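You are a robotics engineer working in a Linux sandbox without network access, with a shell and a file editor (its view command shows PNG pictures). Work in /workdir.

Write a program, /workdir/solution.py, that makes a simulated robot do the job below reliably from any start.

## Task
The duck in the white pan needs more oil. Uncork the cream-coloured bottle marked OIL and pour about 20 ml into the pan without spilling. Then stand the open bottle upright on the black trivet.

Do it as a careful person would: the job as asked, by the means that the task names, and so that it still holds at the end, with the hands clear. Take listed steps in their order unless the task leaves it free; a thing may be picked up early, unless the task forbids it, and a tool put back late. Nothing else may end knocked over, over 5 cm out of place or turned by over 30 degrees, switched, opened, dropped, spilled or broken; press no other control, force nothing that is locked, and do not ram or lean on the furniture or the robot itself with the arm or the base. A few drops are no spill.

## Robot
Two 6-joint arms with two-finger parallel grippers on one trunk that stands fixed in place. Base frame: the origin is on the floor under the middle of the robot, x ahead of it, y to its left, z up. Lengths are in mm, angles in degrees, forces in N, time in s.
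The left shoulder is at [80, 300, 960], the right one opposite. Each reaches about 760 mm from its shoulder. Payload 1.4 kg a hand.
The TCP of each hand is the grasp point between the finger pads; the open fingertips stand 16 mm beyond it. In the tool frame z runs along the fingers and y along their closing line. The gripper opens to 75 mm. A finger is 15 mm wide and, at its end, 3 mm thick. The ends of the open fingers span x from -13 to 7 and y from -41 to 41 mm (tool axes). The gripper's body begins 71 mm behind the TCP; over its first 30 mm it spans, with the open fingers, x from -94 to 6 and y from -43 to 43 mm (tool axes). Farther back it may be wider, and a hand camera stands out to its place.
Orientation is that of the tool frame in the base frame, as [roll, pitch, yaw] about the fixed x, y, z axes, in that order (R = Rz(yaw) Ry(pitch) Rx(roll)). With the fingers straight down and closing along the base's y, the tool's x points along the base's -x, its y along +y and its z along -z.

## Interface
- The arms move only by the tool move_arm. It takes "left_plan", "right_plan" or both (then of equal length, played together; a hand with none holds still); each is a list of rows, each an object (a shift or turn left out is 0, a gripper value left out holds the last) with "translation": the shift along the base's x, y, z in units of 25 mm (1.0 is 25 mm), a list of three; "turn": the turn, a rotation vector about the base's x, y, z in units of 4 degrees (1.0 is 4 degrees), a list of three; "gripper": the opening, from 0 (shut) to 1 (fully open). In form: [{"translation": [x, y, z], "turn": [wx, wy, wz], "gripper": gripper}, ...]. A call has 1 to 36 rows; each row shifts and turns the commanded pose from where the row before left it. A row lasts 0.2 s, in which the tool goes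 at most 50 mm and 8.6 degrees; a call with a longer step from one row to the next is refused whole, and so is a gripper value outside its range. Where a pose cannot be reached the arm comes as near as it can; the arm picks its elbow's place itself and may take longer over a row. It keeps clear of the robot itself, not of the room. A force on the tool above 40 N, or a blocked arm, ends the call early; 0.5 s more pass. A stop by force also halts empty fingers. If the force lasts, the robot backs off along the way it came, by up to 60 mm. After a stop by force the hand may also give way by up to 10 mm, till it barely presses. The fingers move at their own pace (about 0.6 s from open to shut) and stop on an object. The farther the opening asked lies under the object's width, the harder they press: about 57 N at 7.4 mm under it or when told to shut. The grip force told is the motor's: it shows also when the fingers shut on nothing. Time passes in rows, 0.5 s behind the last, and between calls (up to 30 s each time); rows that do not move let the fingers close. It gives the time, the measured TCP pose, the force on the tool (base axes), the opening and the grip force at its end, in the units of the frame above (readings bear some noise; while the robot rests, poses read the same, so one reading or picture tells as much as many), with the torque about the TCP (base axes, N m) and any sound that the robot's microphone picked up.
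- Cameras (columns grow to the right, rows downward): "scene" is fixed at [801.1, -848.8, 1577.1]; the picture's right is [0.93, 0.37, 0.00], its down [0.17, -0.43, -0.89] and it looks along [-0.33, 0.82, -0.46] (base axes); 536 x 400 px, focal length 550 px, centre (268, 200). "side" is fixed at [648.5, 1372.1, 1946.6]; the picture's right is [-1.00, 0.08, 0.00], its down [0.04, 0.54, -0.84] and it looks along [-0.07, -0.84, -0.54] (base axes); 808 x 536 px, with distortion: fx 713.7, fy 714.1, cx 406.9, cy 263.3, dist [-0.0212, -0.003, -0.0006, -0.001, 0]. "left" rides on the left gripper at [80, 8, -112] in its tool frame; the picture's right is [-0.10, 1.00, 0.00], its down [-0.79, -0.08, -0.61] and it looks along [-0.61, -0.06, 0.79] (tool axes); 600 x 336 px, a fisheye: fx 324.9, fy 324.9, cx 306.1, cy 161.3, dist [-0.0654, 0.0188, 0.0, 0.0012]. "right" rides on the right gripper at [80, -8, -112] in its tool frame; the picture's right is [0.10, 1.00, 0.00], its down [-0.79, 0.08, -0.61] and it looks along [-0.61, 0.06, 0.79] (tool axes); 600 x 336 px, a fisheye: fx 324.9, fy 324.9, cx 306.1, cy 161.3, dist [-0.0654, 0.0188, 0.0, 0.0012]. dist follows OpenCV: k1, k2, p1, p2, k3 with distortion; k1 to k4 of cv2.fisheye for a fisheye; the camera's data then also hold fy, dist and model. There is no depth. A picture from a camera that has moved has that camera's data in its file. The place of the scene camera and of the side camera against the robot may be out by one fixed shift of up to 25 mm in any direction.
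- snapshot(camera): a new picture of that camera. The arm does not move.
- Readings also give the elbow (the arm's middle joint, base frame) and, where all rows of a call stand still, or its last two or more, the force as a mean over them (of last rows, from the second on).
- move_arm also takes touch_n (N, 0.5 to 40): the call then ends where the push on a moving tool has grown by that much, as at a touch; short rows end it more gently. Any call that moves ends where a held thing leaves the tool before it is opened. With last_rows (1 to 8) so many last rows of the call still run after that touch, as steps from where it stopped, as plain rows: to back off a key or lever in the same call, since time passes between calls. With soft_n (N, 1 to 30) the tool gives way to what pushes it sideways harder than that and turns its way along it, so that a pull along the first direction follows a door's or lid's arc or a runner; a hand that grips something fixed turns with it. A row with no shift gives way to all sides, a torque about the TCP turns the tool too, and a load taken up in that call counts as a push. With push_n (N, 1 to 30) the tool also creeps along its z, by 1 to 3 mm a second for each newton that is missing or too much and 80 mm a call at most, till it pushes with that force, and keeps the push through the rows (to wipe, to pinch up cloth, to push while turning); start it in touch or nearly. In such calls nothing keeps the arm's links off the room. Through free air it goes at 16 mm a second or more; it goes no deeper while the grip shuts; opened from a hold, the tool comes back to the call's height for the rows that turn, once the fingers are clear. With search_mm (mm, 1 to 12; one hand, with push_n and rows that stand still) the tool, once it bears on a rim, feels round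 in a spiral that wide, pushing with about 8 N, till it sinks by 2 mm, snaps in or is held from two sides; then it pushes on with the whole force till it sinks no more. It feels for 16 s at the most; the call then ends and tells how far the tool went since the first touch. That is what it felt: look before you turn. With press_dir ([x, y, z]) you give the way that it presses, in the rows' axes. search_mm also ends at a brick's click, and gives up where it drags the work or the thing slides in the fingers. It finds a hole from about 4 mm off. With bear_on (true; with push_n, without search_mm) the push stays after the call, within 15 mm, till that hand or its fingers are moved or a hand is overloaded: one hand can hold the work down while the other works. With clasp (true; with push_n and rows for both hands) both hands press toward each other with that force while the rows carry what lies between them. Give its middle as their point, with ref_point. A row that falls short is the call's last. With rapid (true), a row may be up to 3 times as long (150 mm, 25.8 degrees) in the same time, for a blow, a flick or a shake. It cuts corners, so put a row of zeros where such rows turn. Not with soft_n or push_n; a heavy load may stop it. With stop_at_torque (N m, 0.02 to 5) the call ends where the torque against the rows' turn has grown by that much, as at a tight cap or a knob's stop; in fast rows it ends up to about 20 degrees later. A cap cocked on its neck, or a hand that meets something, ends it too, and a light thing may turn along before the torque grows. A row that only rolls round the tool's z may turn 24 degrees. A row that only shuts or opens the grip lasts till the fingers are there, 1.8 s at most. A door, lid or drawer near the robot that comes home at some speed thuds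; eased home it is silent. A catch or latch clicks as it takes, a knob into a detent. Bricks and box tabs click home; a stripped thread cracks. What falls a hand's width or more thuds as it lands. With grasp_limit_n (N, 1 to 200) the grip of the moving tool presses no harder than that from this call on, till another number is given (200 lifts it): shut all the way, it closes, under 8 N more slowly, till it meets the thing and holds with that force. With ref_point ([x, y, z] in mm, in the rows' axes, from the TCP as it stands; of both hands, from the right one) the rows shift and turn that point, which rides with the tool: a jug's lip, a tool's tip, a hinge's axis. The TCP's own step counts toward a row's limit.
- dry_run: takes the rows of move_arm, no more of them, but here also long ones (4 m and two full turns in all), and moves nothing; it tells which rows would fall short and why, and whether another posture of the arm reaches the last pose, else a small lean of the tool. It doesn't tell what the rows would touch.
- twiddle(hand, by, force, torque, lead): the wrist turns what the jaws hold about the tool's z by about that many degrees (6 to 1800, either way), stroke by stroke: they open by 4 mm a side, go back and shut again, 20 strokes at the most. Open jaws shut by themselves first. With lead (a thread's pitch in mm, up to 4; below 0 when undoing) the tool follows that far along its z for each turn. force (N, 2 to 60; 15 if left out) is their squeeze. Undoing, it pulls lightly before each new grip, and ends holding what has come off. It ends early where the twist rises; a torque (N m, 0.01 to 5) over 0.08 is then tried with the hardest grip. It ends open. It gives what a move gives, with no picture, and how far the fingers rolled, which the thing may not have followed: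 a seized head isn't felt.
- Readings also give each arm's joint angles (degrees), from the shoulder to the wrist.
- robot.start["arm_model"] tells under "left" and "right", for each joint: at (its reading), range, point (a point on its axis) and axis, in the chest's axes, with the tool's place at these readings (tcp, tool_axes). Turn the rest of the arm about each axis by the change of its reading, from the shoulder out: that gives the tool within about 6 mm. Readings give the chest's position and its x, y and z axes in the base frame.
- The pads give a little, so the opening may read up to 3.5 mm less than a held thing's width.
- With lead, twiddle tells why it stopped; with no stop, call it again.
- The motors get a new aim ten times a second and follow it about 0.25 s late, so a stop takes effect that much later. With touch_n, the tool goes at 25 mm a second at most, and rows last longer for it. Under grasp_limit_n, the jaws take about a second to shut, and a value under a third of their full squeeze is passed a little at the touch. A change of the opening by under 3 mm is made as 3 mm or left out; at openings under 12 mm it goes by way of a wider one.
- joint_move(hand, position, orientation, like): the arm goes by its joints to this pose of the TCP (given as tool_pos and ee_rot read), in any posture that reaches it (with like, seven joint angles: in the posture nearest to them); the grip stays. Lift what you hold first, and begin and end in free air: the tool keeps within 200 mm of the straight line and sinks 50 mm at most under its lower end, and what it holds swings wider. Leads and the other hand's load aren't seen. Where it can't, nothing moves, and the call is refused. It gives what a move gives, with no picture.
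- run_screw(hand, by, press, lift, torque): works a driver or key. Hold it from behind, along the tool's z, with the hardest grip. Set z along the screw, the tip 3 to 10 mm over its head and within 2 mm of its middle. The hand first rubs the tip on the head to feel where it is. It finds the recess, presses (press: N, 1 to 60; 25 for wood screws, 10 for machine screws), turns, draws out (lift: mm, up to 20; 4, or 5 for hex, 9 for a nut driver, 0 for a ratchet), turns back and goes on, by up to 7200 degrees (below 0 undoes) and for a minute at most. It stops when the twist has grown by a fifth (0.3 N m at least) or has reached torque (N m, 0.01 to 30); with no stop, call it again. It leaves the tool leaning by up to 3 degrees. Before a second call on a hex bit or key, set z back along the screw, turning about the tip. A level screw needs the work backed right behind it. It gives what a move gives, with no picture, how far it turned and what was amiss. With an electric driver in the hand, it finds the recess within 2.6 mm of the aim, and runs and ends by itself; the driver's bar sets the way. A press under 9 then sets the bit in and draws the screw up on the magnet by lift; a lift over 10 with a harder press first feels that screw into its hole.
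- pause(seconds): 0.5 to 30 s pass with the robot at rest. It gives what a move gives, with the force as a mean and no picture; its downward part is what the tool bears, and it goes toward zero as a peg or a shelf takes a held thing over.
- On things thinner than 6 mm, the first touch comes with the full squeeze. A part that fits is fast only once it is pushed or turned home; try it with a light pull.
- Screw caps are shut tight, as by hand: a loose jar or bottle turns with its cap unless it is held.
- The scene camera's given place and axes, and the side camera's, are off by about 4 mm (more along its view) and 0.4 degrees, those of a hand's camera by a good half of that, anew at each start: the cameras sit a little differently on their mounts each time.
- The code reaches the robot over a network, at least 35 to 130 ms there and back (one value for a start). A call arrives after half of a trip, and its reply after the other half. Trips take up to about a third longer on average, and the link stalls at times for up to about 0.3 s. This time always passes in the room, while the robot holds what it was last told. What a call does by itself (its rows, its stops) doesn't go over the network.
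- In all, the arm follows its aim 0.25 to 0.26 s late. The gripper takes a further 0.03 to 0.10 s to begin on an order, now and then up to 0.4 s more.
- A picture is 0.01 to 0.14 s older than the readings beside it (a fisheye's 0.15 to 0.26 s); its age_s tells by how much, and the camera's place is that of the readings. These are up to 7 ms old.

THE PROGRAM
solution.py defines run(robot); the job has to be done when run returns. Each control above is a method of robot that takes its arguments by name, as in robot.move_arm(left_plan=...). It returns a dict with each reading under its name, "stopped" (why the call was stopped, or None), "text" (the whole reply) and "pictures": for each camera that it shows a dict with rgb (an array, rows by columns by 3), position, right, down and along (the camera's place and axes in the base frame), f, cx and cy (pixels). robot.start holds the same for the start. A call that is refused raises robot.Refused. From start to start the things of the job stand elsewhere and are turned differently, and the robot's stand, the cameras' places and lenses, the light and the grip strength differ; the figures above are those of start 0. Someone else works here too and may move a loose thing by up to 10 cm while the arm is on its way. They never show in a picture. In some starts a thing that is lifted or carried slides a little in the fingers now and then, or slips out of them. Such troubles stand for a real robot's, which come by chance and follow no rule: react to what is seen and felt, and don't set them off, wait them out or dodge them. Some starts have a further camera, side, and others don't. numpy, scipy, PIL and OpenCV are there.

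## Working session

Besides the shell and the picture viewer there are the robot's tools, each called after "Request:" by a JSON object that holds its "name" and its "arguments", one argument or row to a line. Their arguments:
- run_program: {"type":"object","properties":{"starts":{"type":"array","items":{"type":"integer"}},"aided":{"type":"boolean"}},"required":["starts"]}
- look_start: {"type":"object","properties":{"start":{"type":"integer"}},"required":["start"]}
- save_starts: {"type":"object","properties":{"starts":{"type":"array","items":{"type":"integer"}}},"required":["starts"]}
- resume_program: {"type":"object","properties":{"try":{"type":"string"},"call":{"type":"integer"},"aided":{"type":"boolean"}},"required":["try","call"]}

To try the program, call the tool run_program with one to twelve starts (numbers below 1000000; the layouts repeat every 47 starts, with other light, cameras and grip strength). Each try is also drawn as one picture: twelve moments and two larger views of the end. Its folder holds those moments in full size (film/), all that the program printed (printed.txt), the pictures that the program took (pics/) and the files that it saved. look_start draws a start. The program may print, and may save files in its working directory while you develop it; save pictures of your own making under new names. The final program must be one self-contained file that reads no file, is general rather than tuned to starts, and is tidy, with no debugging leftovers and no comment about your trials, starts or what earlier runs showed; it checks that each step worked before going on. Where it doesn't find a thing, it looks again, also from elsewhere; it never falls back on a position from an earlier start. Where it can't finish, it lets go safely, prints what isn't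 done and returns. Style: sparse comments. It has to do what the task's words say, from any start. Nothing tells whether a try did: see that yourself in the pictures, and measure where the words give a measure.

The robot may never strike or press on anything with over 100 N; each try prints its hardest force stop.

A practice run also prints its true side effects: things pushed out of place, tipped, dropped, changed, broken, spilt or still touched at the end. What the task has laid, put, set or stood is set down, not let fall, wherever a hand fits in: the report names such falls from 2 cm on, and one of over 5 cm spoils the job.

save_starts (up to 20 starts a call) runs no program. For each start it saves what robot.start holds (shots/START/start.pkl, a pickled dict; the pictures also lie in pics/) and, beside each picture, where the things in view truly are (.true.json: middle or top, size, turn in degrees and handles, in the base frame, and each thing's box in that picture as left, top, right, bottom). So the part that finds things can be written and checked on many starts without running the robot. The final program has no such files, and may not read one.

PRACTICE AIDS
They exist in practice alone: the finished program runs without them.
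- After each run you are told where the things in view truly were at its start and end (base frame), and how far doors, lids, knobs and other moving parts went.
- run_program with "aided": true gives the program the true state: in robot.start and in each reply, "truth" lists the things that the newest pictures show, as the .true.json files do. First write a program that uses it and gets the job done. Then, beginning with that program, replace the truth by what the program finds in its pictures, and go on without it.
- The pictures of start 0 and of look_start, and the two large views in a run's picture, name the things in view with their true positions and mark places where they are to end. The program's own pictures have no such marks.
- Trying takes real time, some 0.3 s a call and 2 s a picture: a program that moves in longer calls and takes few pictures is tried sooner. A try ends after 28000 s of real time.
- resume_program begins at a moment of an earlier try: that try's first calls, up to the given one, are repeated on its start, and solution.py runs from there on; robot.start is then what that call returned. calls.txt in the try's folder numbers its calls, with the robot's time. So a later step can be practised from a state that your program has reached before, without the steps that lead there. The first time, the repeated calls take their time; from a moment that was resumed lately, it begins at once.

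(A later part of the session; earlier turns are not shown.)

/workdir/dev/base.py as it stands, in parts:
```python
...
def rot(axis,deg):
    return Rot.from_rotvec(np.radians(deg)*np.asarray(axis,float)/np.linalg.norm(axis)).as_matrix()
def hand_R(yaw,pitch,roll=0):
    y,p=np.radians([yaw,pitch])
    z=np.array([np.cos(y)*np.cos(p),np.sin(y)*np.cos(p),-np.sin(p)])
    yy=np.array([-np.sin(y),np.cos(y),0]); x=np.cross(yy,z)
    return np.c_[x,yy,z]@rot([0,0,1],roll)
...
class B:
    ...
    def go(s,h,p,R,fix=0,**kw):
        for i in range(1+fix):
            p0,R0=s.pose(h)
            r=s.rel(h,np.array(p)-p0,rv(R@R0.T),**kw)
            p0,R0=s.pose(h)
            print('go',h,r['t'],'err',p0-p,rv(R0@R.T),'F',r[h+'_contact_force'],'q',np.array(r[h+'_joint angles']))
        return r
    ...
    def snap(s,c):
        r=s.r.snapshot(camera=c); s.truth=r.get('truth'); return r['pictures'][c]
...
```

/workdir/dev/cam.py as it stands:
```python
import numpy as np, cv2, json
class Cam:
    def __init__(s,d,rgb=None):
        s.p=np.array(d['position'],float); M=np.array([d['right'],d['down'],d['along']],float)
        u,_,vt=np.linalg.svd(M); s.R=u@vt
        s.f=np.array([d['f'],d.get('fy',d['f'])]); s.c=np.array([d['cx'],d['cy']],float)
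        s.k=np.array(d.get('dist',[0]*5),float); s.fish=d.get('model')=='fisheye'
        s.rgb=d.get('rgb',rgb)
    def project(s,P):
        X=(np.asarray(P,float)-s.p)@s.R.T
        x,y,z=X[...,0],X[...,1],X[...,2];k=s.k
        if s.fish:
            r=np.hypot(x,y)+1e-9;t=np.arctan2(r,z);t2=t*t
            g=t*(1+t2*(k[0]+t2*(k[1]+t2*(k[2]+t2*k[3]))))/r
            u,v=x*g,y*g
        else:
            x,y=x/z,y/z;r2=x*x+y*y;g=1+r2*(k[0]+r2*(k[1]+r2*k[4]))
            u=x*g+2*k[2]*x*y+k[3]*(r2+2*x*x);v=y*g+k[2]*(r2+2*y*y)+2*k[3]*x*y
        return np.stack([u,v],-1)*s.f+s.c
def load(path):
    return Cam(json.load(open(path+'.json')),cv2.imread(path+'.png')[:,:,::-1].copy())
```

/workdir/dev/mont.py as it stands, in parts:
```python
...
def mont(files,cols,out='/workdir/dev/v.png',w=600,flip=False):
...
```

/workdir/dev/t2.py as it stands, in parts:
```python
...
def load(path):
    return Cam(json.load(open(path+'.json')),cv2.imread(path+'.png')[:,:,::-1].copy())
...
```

View /workdir/dev/v.png

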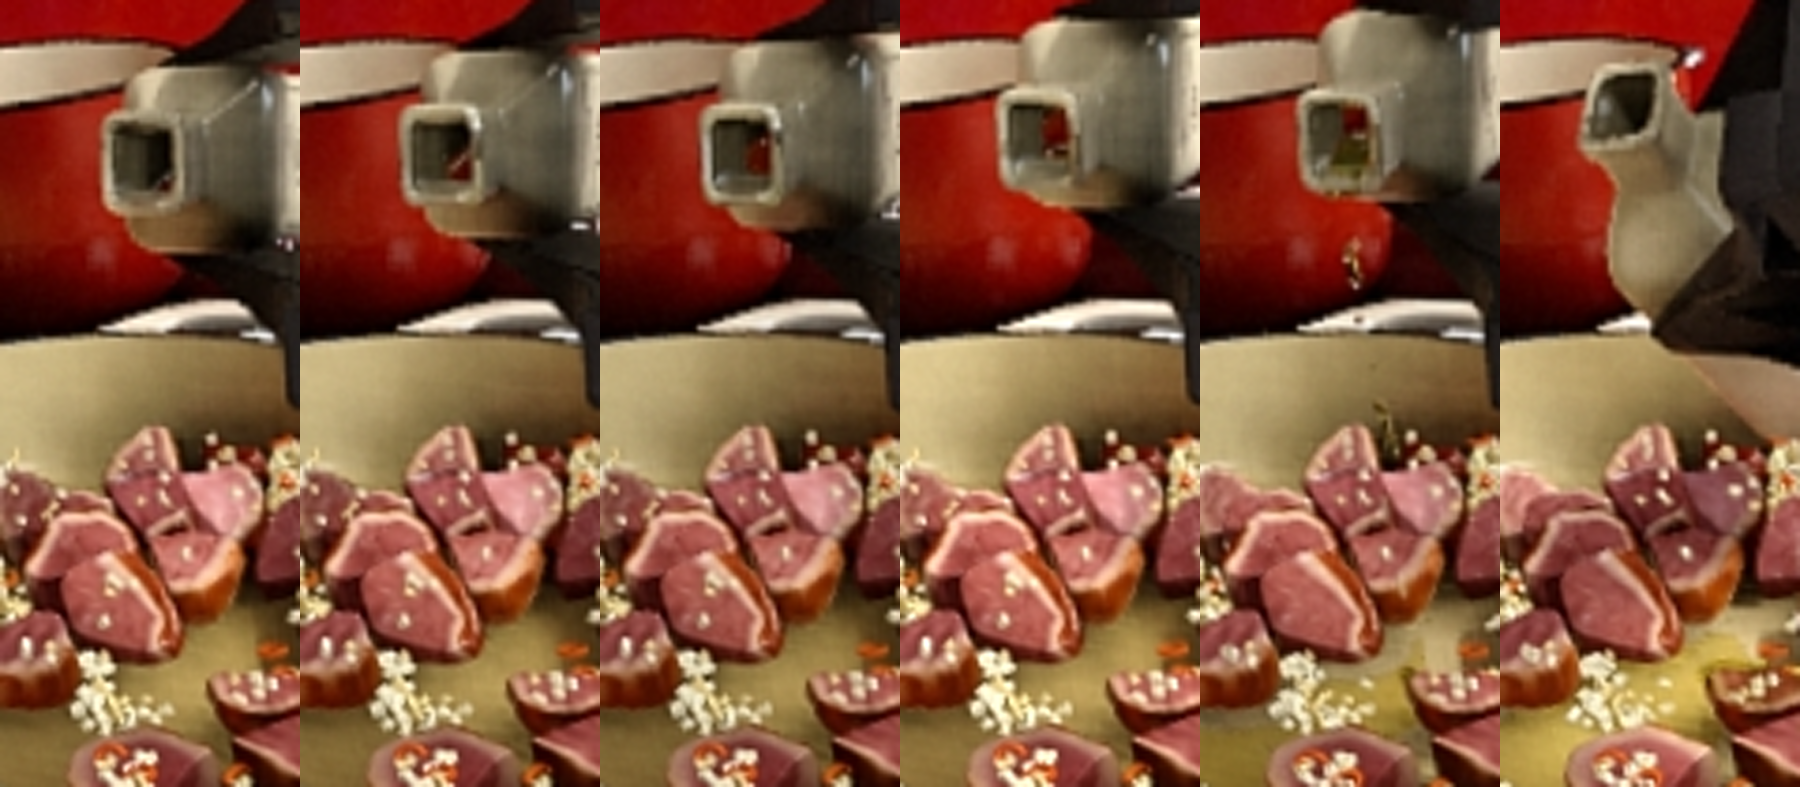

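```bash
cd /workdir; cat runs/009_start1/calls.txt | sed -n 75,92p
cat dev/base.py dev/cam.py dev/quick.py - > solution.py <<'E'
def run(robot):
    b=B(robot)
    h='right'
    lip=np.array([720,-125,1060.]); yaw=22
    hd=np.array([np.cos(np.radians(yaw)),np.sin(np.radians(yaw)),0]); lf=np.array([-hd[1],hd[0],0])
    R0=hand_R(yaw,12); off=R0.T@(np.array([0,0,68])+9*lf)
    def pose(t):
        R=rot(hd,-t)@R0; return lip-R@off,R
    RL=hand_R(-38,15,90)
    b.go('left',lip+[0,0,-5]-105*RL[:,2]+[5,12,0],RL,fix=1,hold=1)
    b.snap('left')
    for t in (84,85,86,87,88,90,93):
        b.go(h,*pose(t),mm=10,deg=2); 
        for k in range(4):
            b.snap('left');print(t,k,b.last['t'])
            b.last=robot.pause(seconds=[0.5,1,3,0.5][k])
    b.go(h,pose(40)[0]+[0,0,60],pose(40)[1],mm=10,deg=5)
    b.snap('left')
E
```

```text
75 80.6 s snapshot
76 81.9 s move_arm
77 82.0 s snapshot
78 83.3 s move_arm
79 83.4 s snapshot
80 84.7 s move_arm
81 84.8 s snapshot
82 86.1 s move_arm
83 86.2 s snapshot
84 87.5 s move_arm
85 87.6 s snapshot
86 87.6 s snapshot
87 87.7 s snapshot
88 87.7 s snapshot
89 90.3 s move_arm
90 90.3 s snapshot
```

```bash
cd /workdir && ls && ls runs && cat solution.py | tail -80 && cat dev/base.py dev/cam.py dev/kin.py dev/quick.py dev/mont.py | head -400
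```

```text
dev
pics
runs
shots
solution.py
start0
003_start1
004_start1
005_start1
006_start1
007_start1
008_start1
009_start1
            p0,R0=s.pose(h)
            print('go',h,r['t'],'err',p0-p,rv(R0@R.T),'F',r[h+'_contact_force'],'q',np.array(r[h+'_joint angles']))
        return r
    def st(s,h,tag=''):
        r=s.last; print(tag,h,r['t'],r[h+'_tool_pos'],r[h+'_ee_rot'],'F',r[h+'_contact_force'],'T',r[h+'_wrist_torque'],'gap',r[h+'_finger_gap'],r[h+'_grasp_force'],'q',np.array(r[h+'_joint angles']))
    def snap(s,c):
        r=s.r.snapshot(camera=c); s.truth=r.get('truth'); return r['pictures'][c]
def thing(T,name):
    return [t for t in T if t['name']==name and 'centre' in t][0]
import numpy as np, cv2, json
class Cam:
    def __init__(s,d,rgb=None):
        s.p=np.array(d['position'],float); M=np.array([d['right'],d['down'],d['along']],float)
        u,_,vt=np.linalg.svd(M); s.R=u@vt
        s.f=np.array([d['f'],d.get('fy',d['f'])]); s.c=np.array([d['cx'],d['cy']],float)
        s.k=np.array(d.get('dist',[0]*5),float); s.fish=d.get('model')=='fisheye'
        s.rgb=d.get('rgb',rgb)
    def project(s,P):
        X=(np.asarray(P,float)-s.p)@s.R.T
        x,y,z=X[...,0],X[...,1],X[...,2];k=s.k
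        if s.fish:
            r=np.hypot(x,y)+1e-9;t=np.arctan2(r,z);t2=t*t
            g=t*(1+t2*(k[0]+t2*(k[1]+t2*(k[2]+t2*k[3]))))/r
            u,v=x*g,y*g
        else:
            x,y=x/z,y/z;r2=x*x+y*y;g=1+r2*(k[0]+r2*(k[1]+r2*k[4]))
            u=x*g+2*k[2]*x*y+k[3]*(r2+2*x*x);v=y*g+k[2]*(r2+2*y*y)+2*k[3]*x*y
        return np.stack([u,v],-1)*s.f+s.c
def load(path):
    return Cam(json.load(open(path+'.json')),cv2.imread(path+'.png')[:,:,::-1].copy())
from scipy.optimize import minimize
def sig(x): return 1/(1+np.exp(-np.clip(x,-30,30)))
def corkness(rgb):
    f=rgb.astype(float)+3; a=np.log(f[...,1]/f[...,0]); b=np.log(f[...,2]/f[...,1])
    return sig((a+1.2)/0.1)*sig((-0.24-a)/0.03)*sig((-0.6-a-b)/0.05)
ANG=np.linspace(0,2*np.pi,24,endpoint=False)
def cork_pts(P):
    return np.vstack([np.c_[r*np.cos(ANG),r*np.sin(ANG),ANG*0+z] for r,z in((13.2,-7.6),(13.5,5.5),(12,7.6))])+P
def inside(poly,X,Y):
    h=cv2.convexHull(poly.astype(np.float32))[:,0].astype(float)
    e=np.roll(h,-1,0)-h; n=np.c_[-e[:,1],e[:,0]]/np.maximum(np.linalg.norm(e,axis=1),1e-9)[:,None]
    if (n[0]@(h.mean(0)-h[0]))<0: n=-n
    d=(X[...,None]-h[:,0])*n[:,0]+(Y[...,None]-h[:,1])*n[:,1]
    return np.clip(0.5+d.min(-1)/1.5,0,1)
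def cork_quick(pic,guess,dbg=None):
    C=pic if isinstance(pic,Cam) else Cam(pic); m=corkness(C.rgb)-0.5
    u=C.project(cork_pts(guess)); c=u.mean(0); w,h=np.ptp(u,axis=0)
    s=cv2.boxFilter(m,-1,(int(w),int(h)))
    Y,X=np.mgrid[:m.shape[0],:m.shape[1]]
    s[np.hypot(X-c[0],Y-c[1])>1.3*w]=-1
    y,x=np.unravel_index(s.argmax(),s.shape)
    d=np.linalg.norm(guess-C.p); P0=guess+(C.R[0]*(x-c[0])+C.R[1]*(y-c[1]))*d/C.f[0]
    sl=np.s_[max(0,int(y-h)):int(y+h),max(0,int(x-w)):int(x+w)]
    v=(P0-C.p)/np.linalg.norm(P0-C.p); A=np.array([C.R[0],C.R[1],4*v])
    r=minimize(lambda t:-(inside(C.project(cork_pts(P0+t@A)),X[sl],Y[sl])*m[sl]).sum()+8*t[2]**2,np.zeros(3),method='Nelder-Mead',options=dict(initial_simplex=np.vstack([np.zeros(3),2*np.eye(3)]),xatol=0.05,fatol=0.2))
    P=P0+r.x@A; k=inside(C.project(cork_pts(P)),X[sl],Y[sl]); q=(k*(m[sl]+.5)).sum()/k.sum()
    print('cork',P,'guess',guess,'q %.2f'%q,'dist %.1f'%np.linalg.norm(P-C.p))
    if dbg is not None:
        im=cv2.resize(C.rgb[sl][:,:,::-1],None,fx=4,fy=4,interpolation=cv2.INTER_CUBIC)
        hh=cv2.convexHull((((C.project(cork_pts(P))-[sl[1].start,sl[0].start])+0.5)*4).astype(np.int32)); cv2.polylines(im,[hh],True,(0,255,0),1); dbg.append(im[::-1,::-1].copy())
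    else: assert np.linalg.norm(P-guess)<30 and q>0.4
    return P
def run(robot):
    b=B(robot)
    h='right'
    lip=np.array([720,-125,1060.]); yaw=22
    hd=np.array([np.cos(np.radians(yaw)),np.sin(np.radians(yaw)),0]); lf=np.array([-hd[1],hd[0],0])
    R0=hand_R(yaw,12); off=R0.T@(np.array([0,0,68])+9*lf)
    def pose(t):
        R=rot(hd,-t)@R0; return lip-R@off,R
    RL=hand_R(-38,15,90)
    b.go('left',lip+[0,0,-5]-105*RL[:,2]+[5,12,0],RL,fix=1,hold=1)
    b.snap('left')
    for t in (84,85,86,87,88,90,93):
        b.go(h,*pose(t),mm=10,deg=2); 
        for k in range(4):
            b.snap('left');print(t,k,b.last['t'])
            b.last=robot.pause(seconds=[0.5,1,3,0.5][k])
    b.go(h,pose(40)[0]+[0,0,60],pose(40)[1],mm=10,deg=5)
    b.snap('left')
import numpy as np, cv2, time, pickle
from scipy.spatial.transform import Rotation as Rot
np.set_printoptions(precision=1,suppress=True,linewidth=200)
def rot(axis,deg):
    return Rot.from_rotvec(np.radians(deg)*np.asarray(axis,float)/np.linalg.norm(axis)).as_matrix()
def hand_R(yaw,pitch,roll=0):
    y,p=np.radians([yaw,pitch])
    z=np.array([np.cos(y)*np.cos(p),np.sin(y)*np.cos(p),-np.sin(p)])
    yy=np.array([-np.sin(y),np.cos(y),0]); x=np.cross(yy,z)
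    return np.c_[x,yy,z]@rot([0,0,1],roll)
def rv(R): return np.degrees(Rot.from_matrix(R).as_rotvec())
class B:
    def __init__(s,robot):
        s.r=robot; s.last=robot.start; s.log=[]
    def pose(s,h):
        return np.array(s.last[h+'_tool_pos']),Rot.from_euler('xyz',s.last[h+'_ee_rot'],degrees=True).as_matrix()
    def call(s,h,rows,**kw):
        s.last=s.r.move_arm(**{h+'_plan':rows},**kw)
        extra=[l for l in s.last['text'].split('\n') if not l.startswith(('t:','left_','right_','chest','left joints','right joints','stops so far'))]
        if extra or s.last['stopped']: print('   !',s.last['stopped'],extra)
        return s.last
    def rel(s,h,d=(0,0,0),w=(0,0,0),mm=25,deg=5,grip=None,hold=0,**kw):
        d=np.array(d,float);w=np.array(w,float)
        n=int(max(1,np.ceil(np.linalg.norm(d)/mm),np.ceil(np.linalg.norm(w)/deg)))
        row={'translation':list(d/n/25),'turn':list(w/n/4)}
        if grip is not None: row['gripper']=grip
        rows=[row]*n+[{'translation':[0,0,0]}]*hold
        while rows:
            r=s.call(h,rows[:36],**kw); rows=rows[36:]
            if r['stopped']: break
        return r
    def go(s,h,p,R,fix=0,**kw):
        for i in range(1+fix):
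            p0,R0=s.pose(h)
            r=s.rel(h,np.array(p)-p0,rv(R@R0.T),**kw)
            p0,R0=s.pose(h)
            print('go',h,r['t'],'err',p0-p,rv(R0@R.T),'F',r[h+'_contact_force'],'q',np.array(r[h+'_joint angles']))
        return r
    def st(s,h,tag=''):
        r=s.last; print(tag,h,r['t'],r[h+'_tool_pos'],r[h+'_ee_rot'],'F',r[h+'_contact_force'],'T',r[h+'_wrist_torque'],'gap',r[h+'_finger_gap'],r[h+'_grasp_force'],'q',np.array(r[h+'_joint angles']))
    def snap(s,c):
        r=s.r.snapshot(camera=c); s.truth=r.get('truth'); return r['pictures'][c]
def thing(T,name):
    return [t for t in T if t['name']==name and 'centre' in t][0]
import numpy as np, cv2, json
class Cam:
    def __init__(s,d,rgb=None):
        s.p=np.array(d['position'],float); M=np.array([d['right'],d['down'],d['along']],float)
        u,_,vt=np.linalg.svd(M); s.R=u@vt
        s.f=np.array([d['f'],d.get('fy',d['f'])]); s.c=np.array([d['cx'],d['cy']],float)
        s.k=np.array(d.get('dist',[0]*5),float); s.fish=d.get('model')=='fisheye'
        s.rgb=d.get('rgb',rgb)
    def project(s,P):
        X=(np.asarray(P,float)-s.p)@s.R.T
        x,y,z=X[...,0],X[...,1],X[...,2];k=s.k
        if s.fish:
            r=np.hypot(x,y)+1e-9;t=np.arctan2(r,z);t2=t*t
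            g=t*(1+t2*(k[0]+t2*(k[1]+t2*(k[2]+t2*k[3]))))/r
            u,v=x*g,y*g
        else:
            x,y=x/z,y/z;r2=x*x+y*y;g=1+r2*(k[0]+r2*(k[1]+r2*k[4]))
            u=x*g+2*k[2]*x*y+k[3]*(r2+2*x*x);v=y*g+k[2]*(r2+2*y*y)+2*k[3]*x*y
        return np.stack([u,v],-1)*s.f+s.c
def load(path):
    return Cam(json.load(open(path+'.json')),cv2.imread(path+'.png')[:,:,::-1].copy())
import numpy as np, pickle
from scipy.spatial.transform import Rotation as Rot
from scipy.optimize import least_squares
J=[0,1,3,4,5,6]
def rot(axis,deg):
    a=np.radians(deg); x,y,z=axis/np.linalg.norm(axis)
    K=np.array([[0,-z,y],[z,0,-x],[-y,x,0]])
    return np.eye(3)+np.sin(a)*K+(1-np.cos(a))*K@K
class Kin:
    def __init__(s,start,hand):
        m=start['arm_model'][hand]; c=np.array(start['chest position'])
        s.at=np.array(m['at'])[J]; s.rng=np.array(m['range'])[J]
        s.pt=np.array(m['point'])[J]+c; s.ax=np.array(m['axis'])[J]
        s.ax/=np.linalg.norm(s.ax,axis=1)[:,None]
        s.tcp=np.array(m['tcp'])+c; s.R=Rot.from_matrix(np.array(m['tool_axes']).T).as_matrix()
    def fk(s,q,full=False):
        R=np.eye(3);t=np.zeros(3);P=[];A=[]
        for i in range(6):
            P.append(R@s.pt[i]+t);A.append(R@s.ax[i])
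            r=rot(s.ax[i],q[i]-s.at[i]); t=t+R@(s.pt[i]-r@s.pt[i]); R=R@r
        if full: return R@s.tcp+t,R@s.R,np.array(P),np.array(A)
        return R@s.tcp+t,R@s.R
    def ik(s,p,R,q0=None,it=60):
        q=np.array(s.at if q0 is None else q0,float)
        for _ in range(it):
            p0,R0,P,A=s.fk(q,True)
            e=np.r_[p-p0,200*Rot.from_matrix(R@R0.T).as_rotvec()]
            if np.linalg.norm(e)<0.05: break
            Jm=np.vstack([np.cross(A,p0-P).T,200*A.T])
            dq=np.degrees(np.linalg.solve(Jm.T@Jm+25*np.eye(6),Jm.T@e))
            dq*=min(1,20/np.abs(dq).max())
            q=np.clip(q+dq,s.rng[:,0],s.rng[:,1])
        return q,np.linalg.norm(e)
    def margin(s,q): return np.minimum(q-s.rng[:,0],s.rng[:,1]-q).min()
def hand_R(yaw,pitch,roll=0):
    y,p=np.radians([yaw,pitch])
    z=np.array([np.cos(y)*np.cos(p),np.sin(y)*np.cos(p),-np.sin(p)])
    yy=np.array([-np.sin(y),np.cos(y),0]); x=np.cross(yy,z)
    return np.c_[x,yy,z]@rot(np.array([0,0,1.]),roll)
if __name__=='__main__':
    st=pickle.load(open('shots/0/start.pkl','rb'))
    k=Kin(st,'left')
    np.set_printoptions(precision=0,suppress=True,linewidth=200)
    print(k.fk([0,0,90,0,90,0],True))
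    for pitch in (0,10,20,30,45):
      print('pitch',pitch)
      for d in (320,360,400,450,500,550,600,650,700,740):
        row=''
        for yaw in (0,15,30,45,60):
            q,e=k.ik(np.array([60+d,300,985.]),hand_R(yaw,pitch),[0,20,120,-40,90,0])
            row+=f' | {q} ' if e<1 else f' | {"--- %.0f"%e:^33} '
        print(d,row)
from scipy.optimize import minimize
def sig(x): return 1/(1+np.exp(-np.clip(x,-30,30)))
def corkness(rgb):
    f=rgb.astype(float)+3; a=np.log(f[...,1]/f[...,0]); b=np.log(f[...,2]/f[...,1])
    return sig((a+1.2)/0.1)*sig((-0.24-a)/0.03)*sig((-0.6-a-b)/0.05)
ANG=np.linspace(0,2*np.pi,24,endpoint=False)
def cork_pts(P):
    return np.vstack([np.c_[r*np.cos(ANG),r*np.sin(ANG),ANG*0+z] for r,z in((13.2,-7.6),(13.5,5.5),(12,7.6))])+P
def inside(poly,X,Y):
    h=cv2.convexHull(poly.astype(np.float32))[:,0].astype(float)
    e=np.roll(h,-1,0)-h; n=np.c_[-e[:,1],e[:,0]]/np.maximum(np.linalg.norm(e,axis=1),1e-9)[:,None]
    if (n[0]@(h.mean(0)-h[0]))<0: n=-n
    d=(X[...,None]-h[:,0])*n[:,0]+(Y[...,None]-h[:,1])*n[:,1]
    return np.clip(0.5+d.min(-1)/1.5,0,1)
def cork_quick(pic,guess,dbg=None):
    C=pic if isinstance(pic,Cam) else Cam(pic); m=corkness(C.rgb)-0.5
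    u=C.project(cork_pts(guess)); c=u.mean(0); w,h=np.ptp(u,axis=0)
    s=cv2.boxFilter(m,-1,(int(w),int(h)))
    Y,X=np.mgrid[:m.shape[0],:m.shape[1]]
    s[np.hypot(X-c[0],Y-c[1])>1.3*w]=-1
    y,x=np.unravel_index(s.argmax(),s.shape)
    d=np.linalg.norm(guess-C.p); P0=guess+(C.R[0]*(x-c[0])+C.R[1]*(y-c[1]))*d/C.f[0]
    sl=np.s_[max(0,int(y-h)):int(y+h),max(0,int(x-w)):int(x+w)]
    v=(P0-C.p)/np.linalg.norm(P0-C.p); A=np.array([C.R[0],C.R[1],4*v])
    r=minimize(lambda t:-(inside(C.project(cork_pts(P0+t@A)),X[sl],Y[sl])*m[sl]).sum()+8*t[2]**2,np.zeros(3),method='Nelder-Mead',options=dict(initial_simplex=np.vstack([np.zeros(3),2*np.eye(3)]),xatol=0.05,fatol=0.2))
    P=P0+r.x@A; k=inside(C.project(cork_pts(P)),X[sl],Y[sl]); q=(k*(m[sl]+.5)).sum()/k.sum()
    print('cork',P,'guess',guess,'q %.2f'%q,'dist %.1f'%np.linalg.norm(P-C.p))
    if dbg is not None:
        im=cv2.resize(C.rgb[sl][:,:,::-1],None,fx=4,fy=4,interpolation=cv2.INTER_CUBIC)
        hh=cv2.convexHull((((C.project(cork_pts(P))-[sl[1].start,sl[0].start])+0.5)*4).astype(np.int32)); cv2.polylines(im,[hh],True,(0,255,0),1); dbg.append(im[::-1,::-1].copy())
    else: assert np.linalg.norm(P-guess)<30 and q>0.4
    return P
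import sys,cv2,numpy as np,os
def mont(files,cols,out='/workdir/dev/v.png',w=600,flip=False):
    ims=[]
    for f in files:
        im=cv2.imread(f) if isinstance(f,str) else f
        if flip and isinstance(f,str) and ('left' in f or 'right' in f): im=im[::-1,::-1]
        im=cv2.resize(im,(w,int(im.shape[0]*w/im.shape[1])),interpolation=cv2.INTER_CUBIC).copy()
        if isinstance(f,str): cv2.putText(im,os.path.basename(f)[:-4],(5,18),0,0.55,(0,255,0),2)
        ims.append(im)
    rows=[]
    for i in range(0,len(ims),cols):
        r=ims[i:i+cols];H=max(x.shape[0] for x in r)
        r=[cv2.copyMakeBorder(x,0,H-x.shape[0],0,0,0) for x in r]+[np.zeros((H,w,3),np.uint8)]*(cols-len(r))
        rows.append(np.hstack(r))
    cv2.imwrite(out,np.vstack(rows))
if __name__=='__main__':
    mont(sys.argv[3:],int(sys.argv[1]),w=int(sys.argv[2]),flip=True)
```

Request:
{"name": "resume_program", "arguments": {
  "try": "009_start1",
  "call": 81,
  "aided": true
}}

```text
start 1: the program ran to its end; ended at 147 s after 68 calls; force stops 0; side effects: oil tipped; duck was pushed out of place; duck was pushed out of place; duck was pushed out of place; duck was pushed out of place; duck was pushed out of place; picture: runs/010_start1/film.png
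truly, at the start (base frame, mm): oil bottle middle [414.0, -125.0, 976.0], turned -96.0 degrees; shallow casserole pan middle [770.0, -110.0, 934.0], turned -90.0 degrees; trivet top [418.0, 130.0, 918.0], turned 164.0 degrees; trivet middle [418.0, 130.0, 909.0], turned 164.0 degrees; cork stopper middle [414.0, -125.0, 1055.0], turned -96.0 degrees; top drawer unit drawer middle [640.0, 350.0, 777.0], slid to 0.0 (shut 0.0, open 635.0); steel mixing bowl middle [715.0, 400.0, 950.0], turned -90.0 degrees; slotted turner middle [758.0, 217.0, 916.0], turned -2.0 degrees; hob power key middle [624.0, 10.0, 905.0], slid to -0.0 (shut 0.0, open 2.0)
truly, at the end (base frame, mm): oil bottle middle [731.0, -175.0, 1053.0], turned -71.0 degrees; shallow casserole pan middle [770.0, -110.0, 934.0], turned -90.0 degrees; trivet top [418.0, 130.0, 918.0], turned 164.0 degrees; cork stopper middle [647.0, -55.0, 1090.0], turned -84.0 degrees; duck piece middle [726.0, -159.0, 919.0], turned 20.0 degrees; duck piece middle [733.0, -192.0, 914.0], turned -124.0 degrees; duck piece middle [754.0, -129.0, 921.0], turned 55.0 degrees; duck piece middle [697.0, -182.0, 920.0], turned -149.0 degrees; duck piece middle [762.0, -209.0, 923.0], turned 123.0 degrees; duck piece middle [712.0, -114.0, 924.0], turned -178.0 degrees; duck piece middle [711.0, -223.0, 922.0], turned 108.0 degrees; duck piece middle [788.0, -157.0, 924.0], turned -93.0 degrees; duck piece middle [674.0, -154.0, 922.0], turned 16.0 degrees; duck piece middle [679.0, -132.0, 923.0], turned 0.0 degrees; duck piece middle [774.0, -225.0, 924.0], turned -90.0 degrees; duck piece middle [807.0, -169.0, 923.0], turned -90.0 degrees
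truly, parts that move: top drawer unit drawer slides from 0 (shut) to 635 (open) mm: 0 at the start, 0 to 0 on the way, 0 at the end; hob power key slides from 0 (shut) to 2 (open) mm: -0 at the start, -0 to -0 on the way, -0 at the end; minus key slides from 0 (shut) to 2 (open) mm: -0 at the start, -0 to -0 on the way, -0 at the end; plus key slides from 0 (shut) to 2 (open) mm: -0 at the start, -0 to -0 on the way, -0 at the end; left zone key slides from 0 (shut) to 2 (open) mm: -0 at the start, -0 to -0 on the way, -0 at the end; middle zone key slides from 0 (shut) to 2 (open) mm: -0 at the start, -0 to -0 on the way, -0 at the end
go left 85.9 err [-1.4  0.2 -0.7] [ 0.  -0.1  0.1] F [-11.5, 6.5, -2.4] q [ 33.7  41.    0.   66.4  -2.4  85.9 -91.2]
go left 86.9 err [ 0.2 -1.1  0.2] [ 0.  -0.1 -0. ] F [-5.0, 3.2, -1.6] q [ 33.7  41.6   0.   65.2  -1.9  85.9 -91.2]
go right 87.9 err [0.2 0.1 1.6] [ 0.4 -0.2  0.4] F [0.5, 0.4, -1.5] q [ 13.6  46.8   0.   72.7 -28.5  93.1 -83.8]
84 0 87.9
84 1 89.0
84 2 90.6
84 3 94.2
go right 96.0 err [0.3 0.2 0.7] [-0.2 -0.1  0.1] F [-1.4, -0.5, -1.2] q [ 13.7  46.9   0.   72.7 -28.5  93.6 -85.2]
85 0 96.0
85 1 97.1
85 2 98.7
85 3 102.3
go right 104.1 err [-0.2 -0.4  1.9] [-0.1 -0.3 -0.1] F [0.9, -0.4, -2.2] q [ 13.8  46.9   0.   72.8 -29.2  93.8 -86.2]
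86 0 104.1
86 1 105.2
86 2 106.8
86 3 110.4
go right 112.2 err [-0.1 -0.3  0.8] [-0.1 -0.1  0. ] F [-1.4, 0.0, -1.7] q [ 13.7  46.9   0.   72.9 -29.3  93.8 -87.2]
87 0 112.2
87 1 113.3
87 2 114.9
87 3 118.5
go right 120.3 err [-0.3  0.1  0.7] [ 0.2 -0.3 -0. ] F [-1.8, 0.0, -0.9] q [ 13.8  47.    0.   73.  -29.9  93.8 -87.9]
88 0 120.3
88 1 121.4
88 2 123.1
88 3 126.7
go right 128.7 err [ 0.2 -0.3  0.5] [-0.2 -0.   0.3] F [-0.1, 0.2, -2.0] q [ 13.7  47.    0.   73.1 -30.   93.5 -90.2]
90 0 128.7
90 1 129.8
90 2 131.4
90 3 135.0
go right 137.0 err [0.1 0.1 0.3] [0.1 0.2 0.2] F [-6.8, -1.5, -1.4] q [ 13.8  47.    0.   73.1 -30.5  93.6 -92.9]
93 0 137.0
93 1 138.1
93 2 139.7
93 3 143.3
go right 147.1 err [ -2.9   2.  -13. ] [-2.1  2.2 -3.6] F [0.2, 0.9, -4.0] q [ 14.2  45.6   0.   58.8  -2.7  93.8 -41.4]
```

```bash
cd /workdir && ls runs/010_start1/pics | grep png | tr '\n' ' '; cat runs/010_start1/calls.txt | tail -75 | cut -c1-150 | head -30; python3 - <<'E'
import json
T=json.load(open('shots/1/pics/000_side.true.json'))
T=T if isinstance(T,list) else T.get('things',T)
for t in T: print(t)
E
```

```text
098_left.png 101_left.png 103_left.png 106_left.png 108_left.png 111_left.png 114_left.png 116_left.png 118_left.png 121_left.png 124_left.png 126_left.png 128_left.png 131_left.png 134_left.png 136_left.png 138_left.png 141_left.png 144_left.png 146_left.png 148_left.png 151_left.png 154_left.png 156_left.png 158_left.png 161_left.png 164_left.png 166_left.png 168_left.png 171_left.png 174_left.png 75 80.6 s snapshot
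76 81.9 s move_arm
77 82.0 s snapshot
78 83.3 s move_arm
79 83.4 s snapshot
80 84.7 s move_arm
81 84.8 s snapshot
82 85.9 s move_arm
83 86.9 s move_arm
84 86.9 s snapshot
85 87.9 s move_arm
86 87.9 s snapshot
87 89.0 s pause
88 89.0 s snapshot
89 90.6 s pause
90 90.6 s snapshot
91 94.2 s pause
92 94.2 s snapshot
93 95.2 s pause
94 96.0 s move_arm
95 96.0 s snapshot
96 97.1 s pause
97 97.1 s snapshot
98 98.7 s pause
99 98.7 s snapshot
100 102.3 s pause
101 102.3 s snapshot
102 103.4 s pause
103 104.1 s move_arm
104 104.2 s snapshot
{'name': 'oil bottle', 'centre': [414.0, -125.0, 976.0], 'size': [49.0, 43.0, 152.0], 'yaw': -96.0, 'tilt': 0, 'foot_top_z': [900.0, 1052.0], 'box': [337, 302, 357, 360]}
{'name': 'shallow casserole pan', 'centre': [770.0, -110.0, 934.0], 'size': [374.0, 305.0, 58.0], 'yaw': -90.0, 'tilt': 0, 'foot_top_z': [905.0, 963.0], 'handles': [[778.0, -290.0, 958.0], [761.0, 70.0, 958.0]], 'box': [428, 276, 551, 364]}
{'name': 'trivet', 'top': [418.0, 130.0, 918.0], 'size': [122.0, 122.0], 'yaw': 164.0}
{'name': 'trivet', 'centre': [418.0, 130.0, 909.0], 'size': [180.0, 180.0, 18.0], 'yaw': 164.0, 'tilt': 0, 'foot_top_z': [900.0, 918.0], 'box': [306, 276, 371, 313]}
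{'name': 'cork stopper', 'centre': [414.0, -125.0, 1055.0], 'size': [27.0, 27.0, 27.0], 'yaw': -96.0, 'tilt': 0, 'foot_top_z': [1042.0, 1069.0], 'box': [340, 292, 351, 303]}
{'name': 'top drawer unit drawer', 'centre': [640.0, 350.0, 777.0], 'handles': [[322.0, 350.0, 797.0]], 'moves': 'slides', 'axis': [-1.0, 0.0, 0.0], 'now': 0.0, 'shut_open': [0.0, 635.0], 'box': [297, 274, 303, 285]}
{'name': 'steel mixing bowl', 'centre': [715.0, 400.0, 950.0], 'size': [210.0, 207.0, 100.0], 'yaw': -90.0, 'tilt': 0, 'foot_top_z': [900.0, 1000.0], 'box': [390, 200, 459, 249]}
{'name': 'slotted turner', 'centre': [758.0, 217.0, 916.0], 'size': [336.0, 62.0, 32.0], 'yaw': -2.0, 'tilt': 0, 'foot_top_z': [900.0, 932.0], 'box': [394, 252, 506, 276]}
{'name': 'hob power key', 'centre': [624.0, 10.0, 905.0], 'handles': [[624.0, 10.0, 907.0]], 'moves': 'slides', 'axis': [0.0, 0.0, -1.0], 'now': -0.0, 'shut_open': [0.0, 2.0], 'box': [418, 310, 425, 315]}
```

View /workdir/runs/010_start1/film.png

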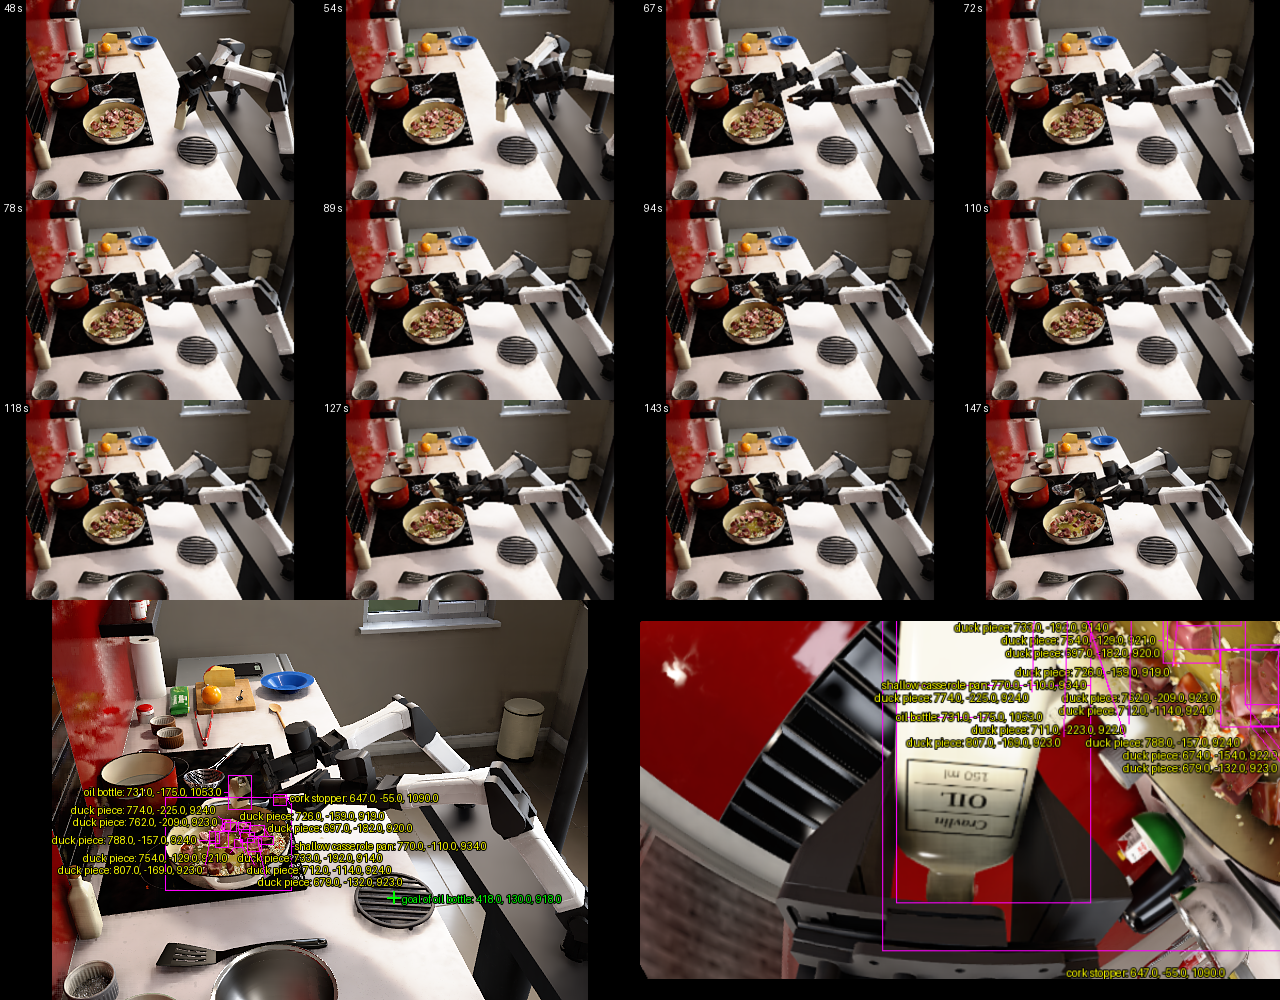

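```bash
cd /workdir && ls runs/009_start1 runs/010_start1; P=runs/010_start1/pics; ls $P/*.png | head -40 | wc -l; python3 dev/mont.py 3 600 $P/098_left.png $P/108_left.png $P/128_left.png $P/148_left.png $P/171_left.png $P/174_left.png
```

```text
runs/009_start1:
calls.txt
film
film.png
pics
printed.txt
solution.py

runs/010_start1:
calls.txt
film
film.png
pics
printed.txt
solution.py
31
```

View /workdir/dev/v.png

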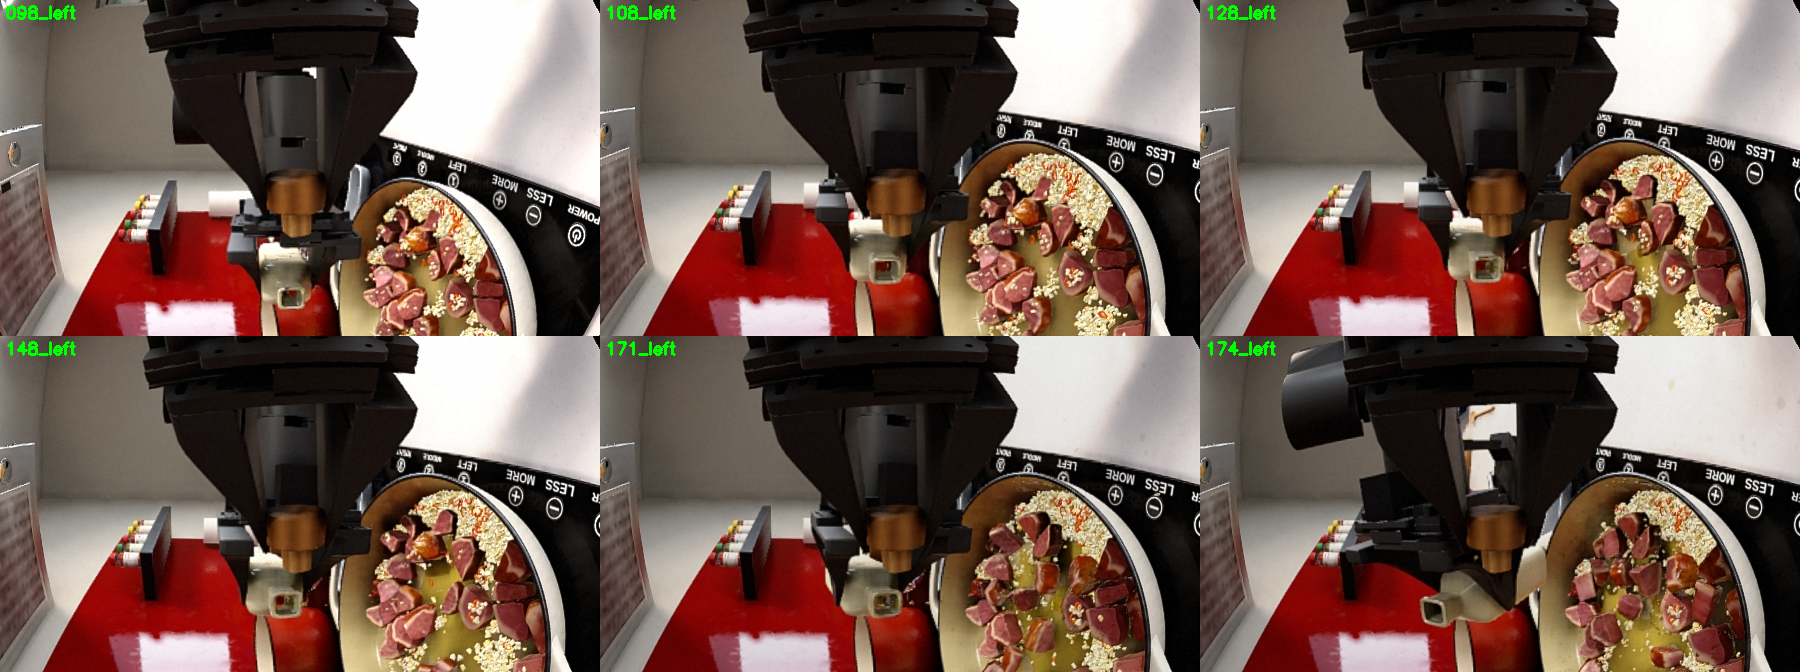

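```bash
cd /workdir && cat > dev/z.py <<'E'
import sys,cv2,glob,numpy as np,os
sys.path.insert(0,'dev')
from mont import mont
def crop(files,box,cols,w,flip=True):
    ims=[]
    for f in files:
        im=cv2.imread(f)
        if flip: im=im[::-1,::-1]
        x0,y0,x1,y1=box; im=im[y0:y1,x0:x1]
        im=cv2.resize(im,(w,int(im.shape[0]*w/im.shape[1])),interpolation=cv2.INTER_CUBIC).copy()
        cv2.putText(im,os.path.basename(f)[:3],(3,14),0,0.5,(0,255,0),1); ims.append(im)
    mont(ims,cols,w=w)
if __name__=='__main__':
    crop(sys.argv[4:],[int(x) for x in sys.argv[3].split(',')],int(sys.argv[1]),int(sys.argv[2]))
E
python3 dev/z.py 4 450 260,240,360,295 $(ls runs/010_start1/pics/*.png | sed -n 3,30p)
```

```text
(no output)
```

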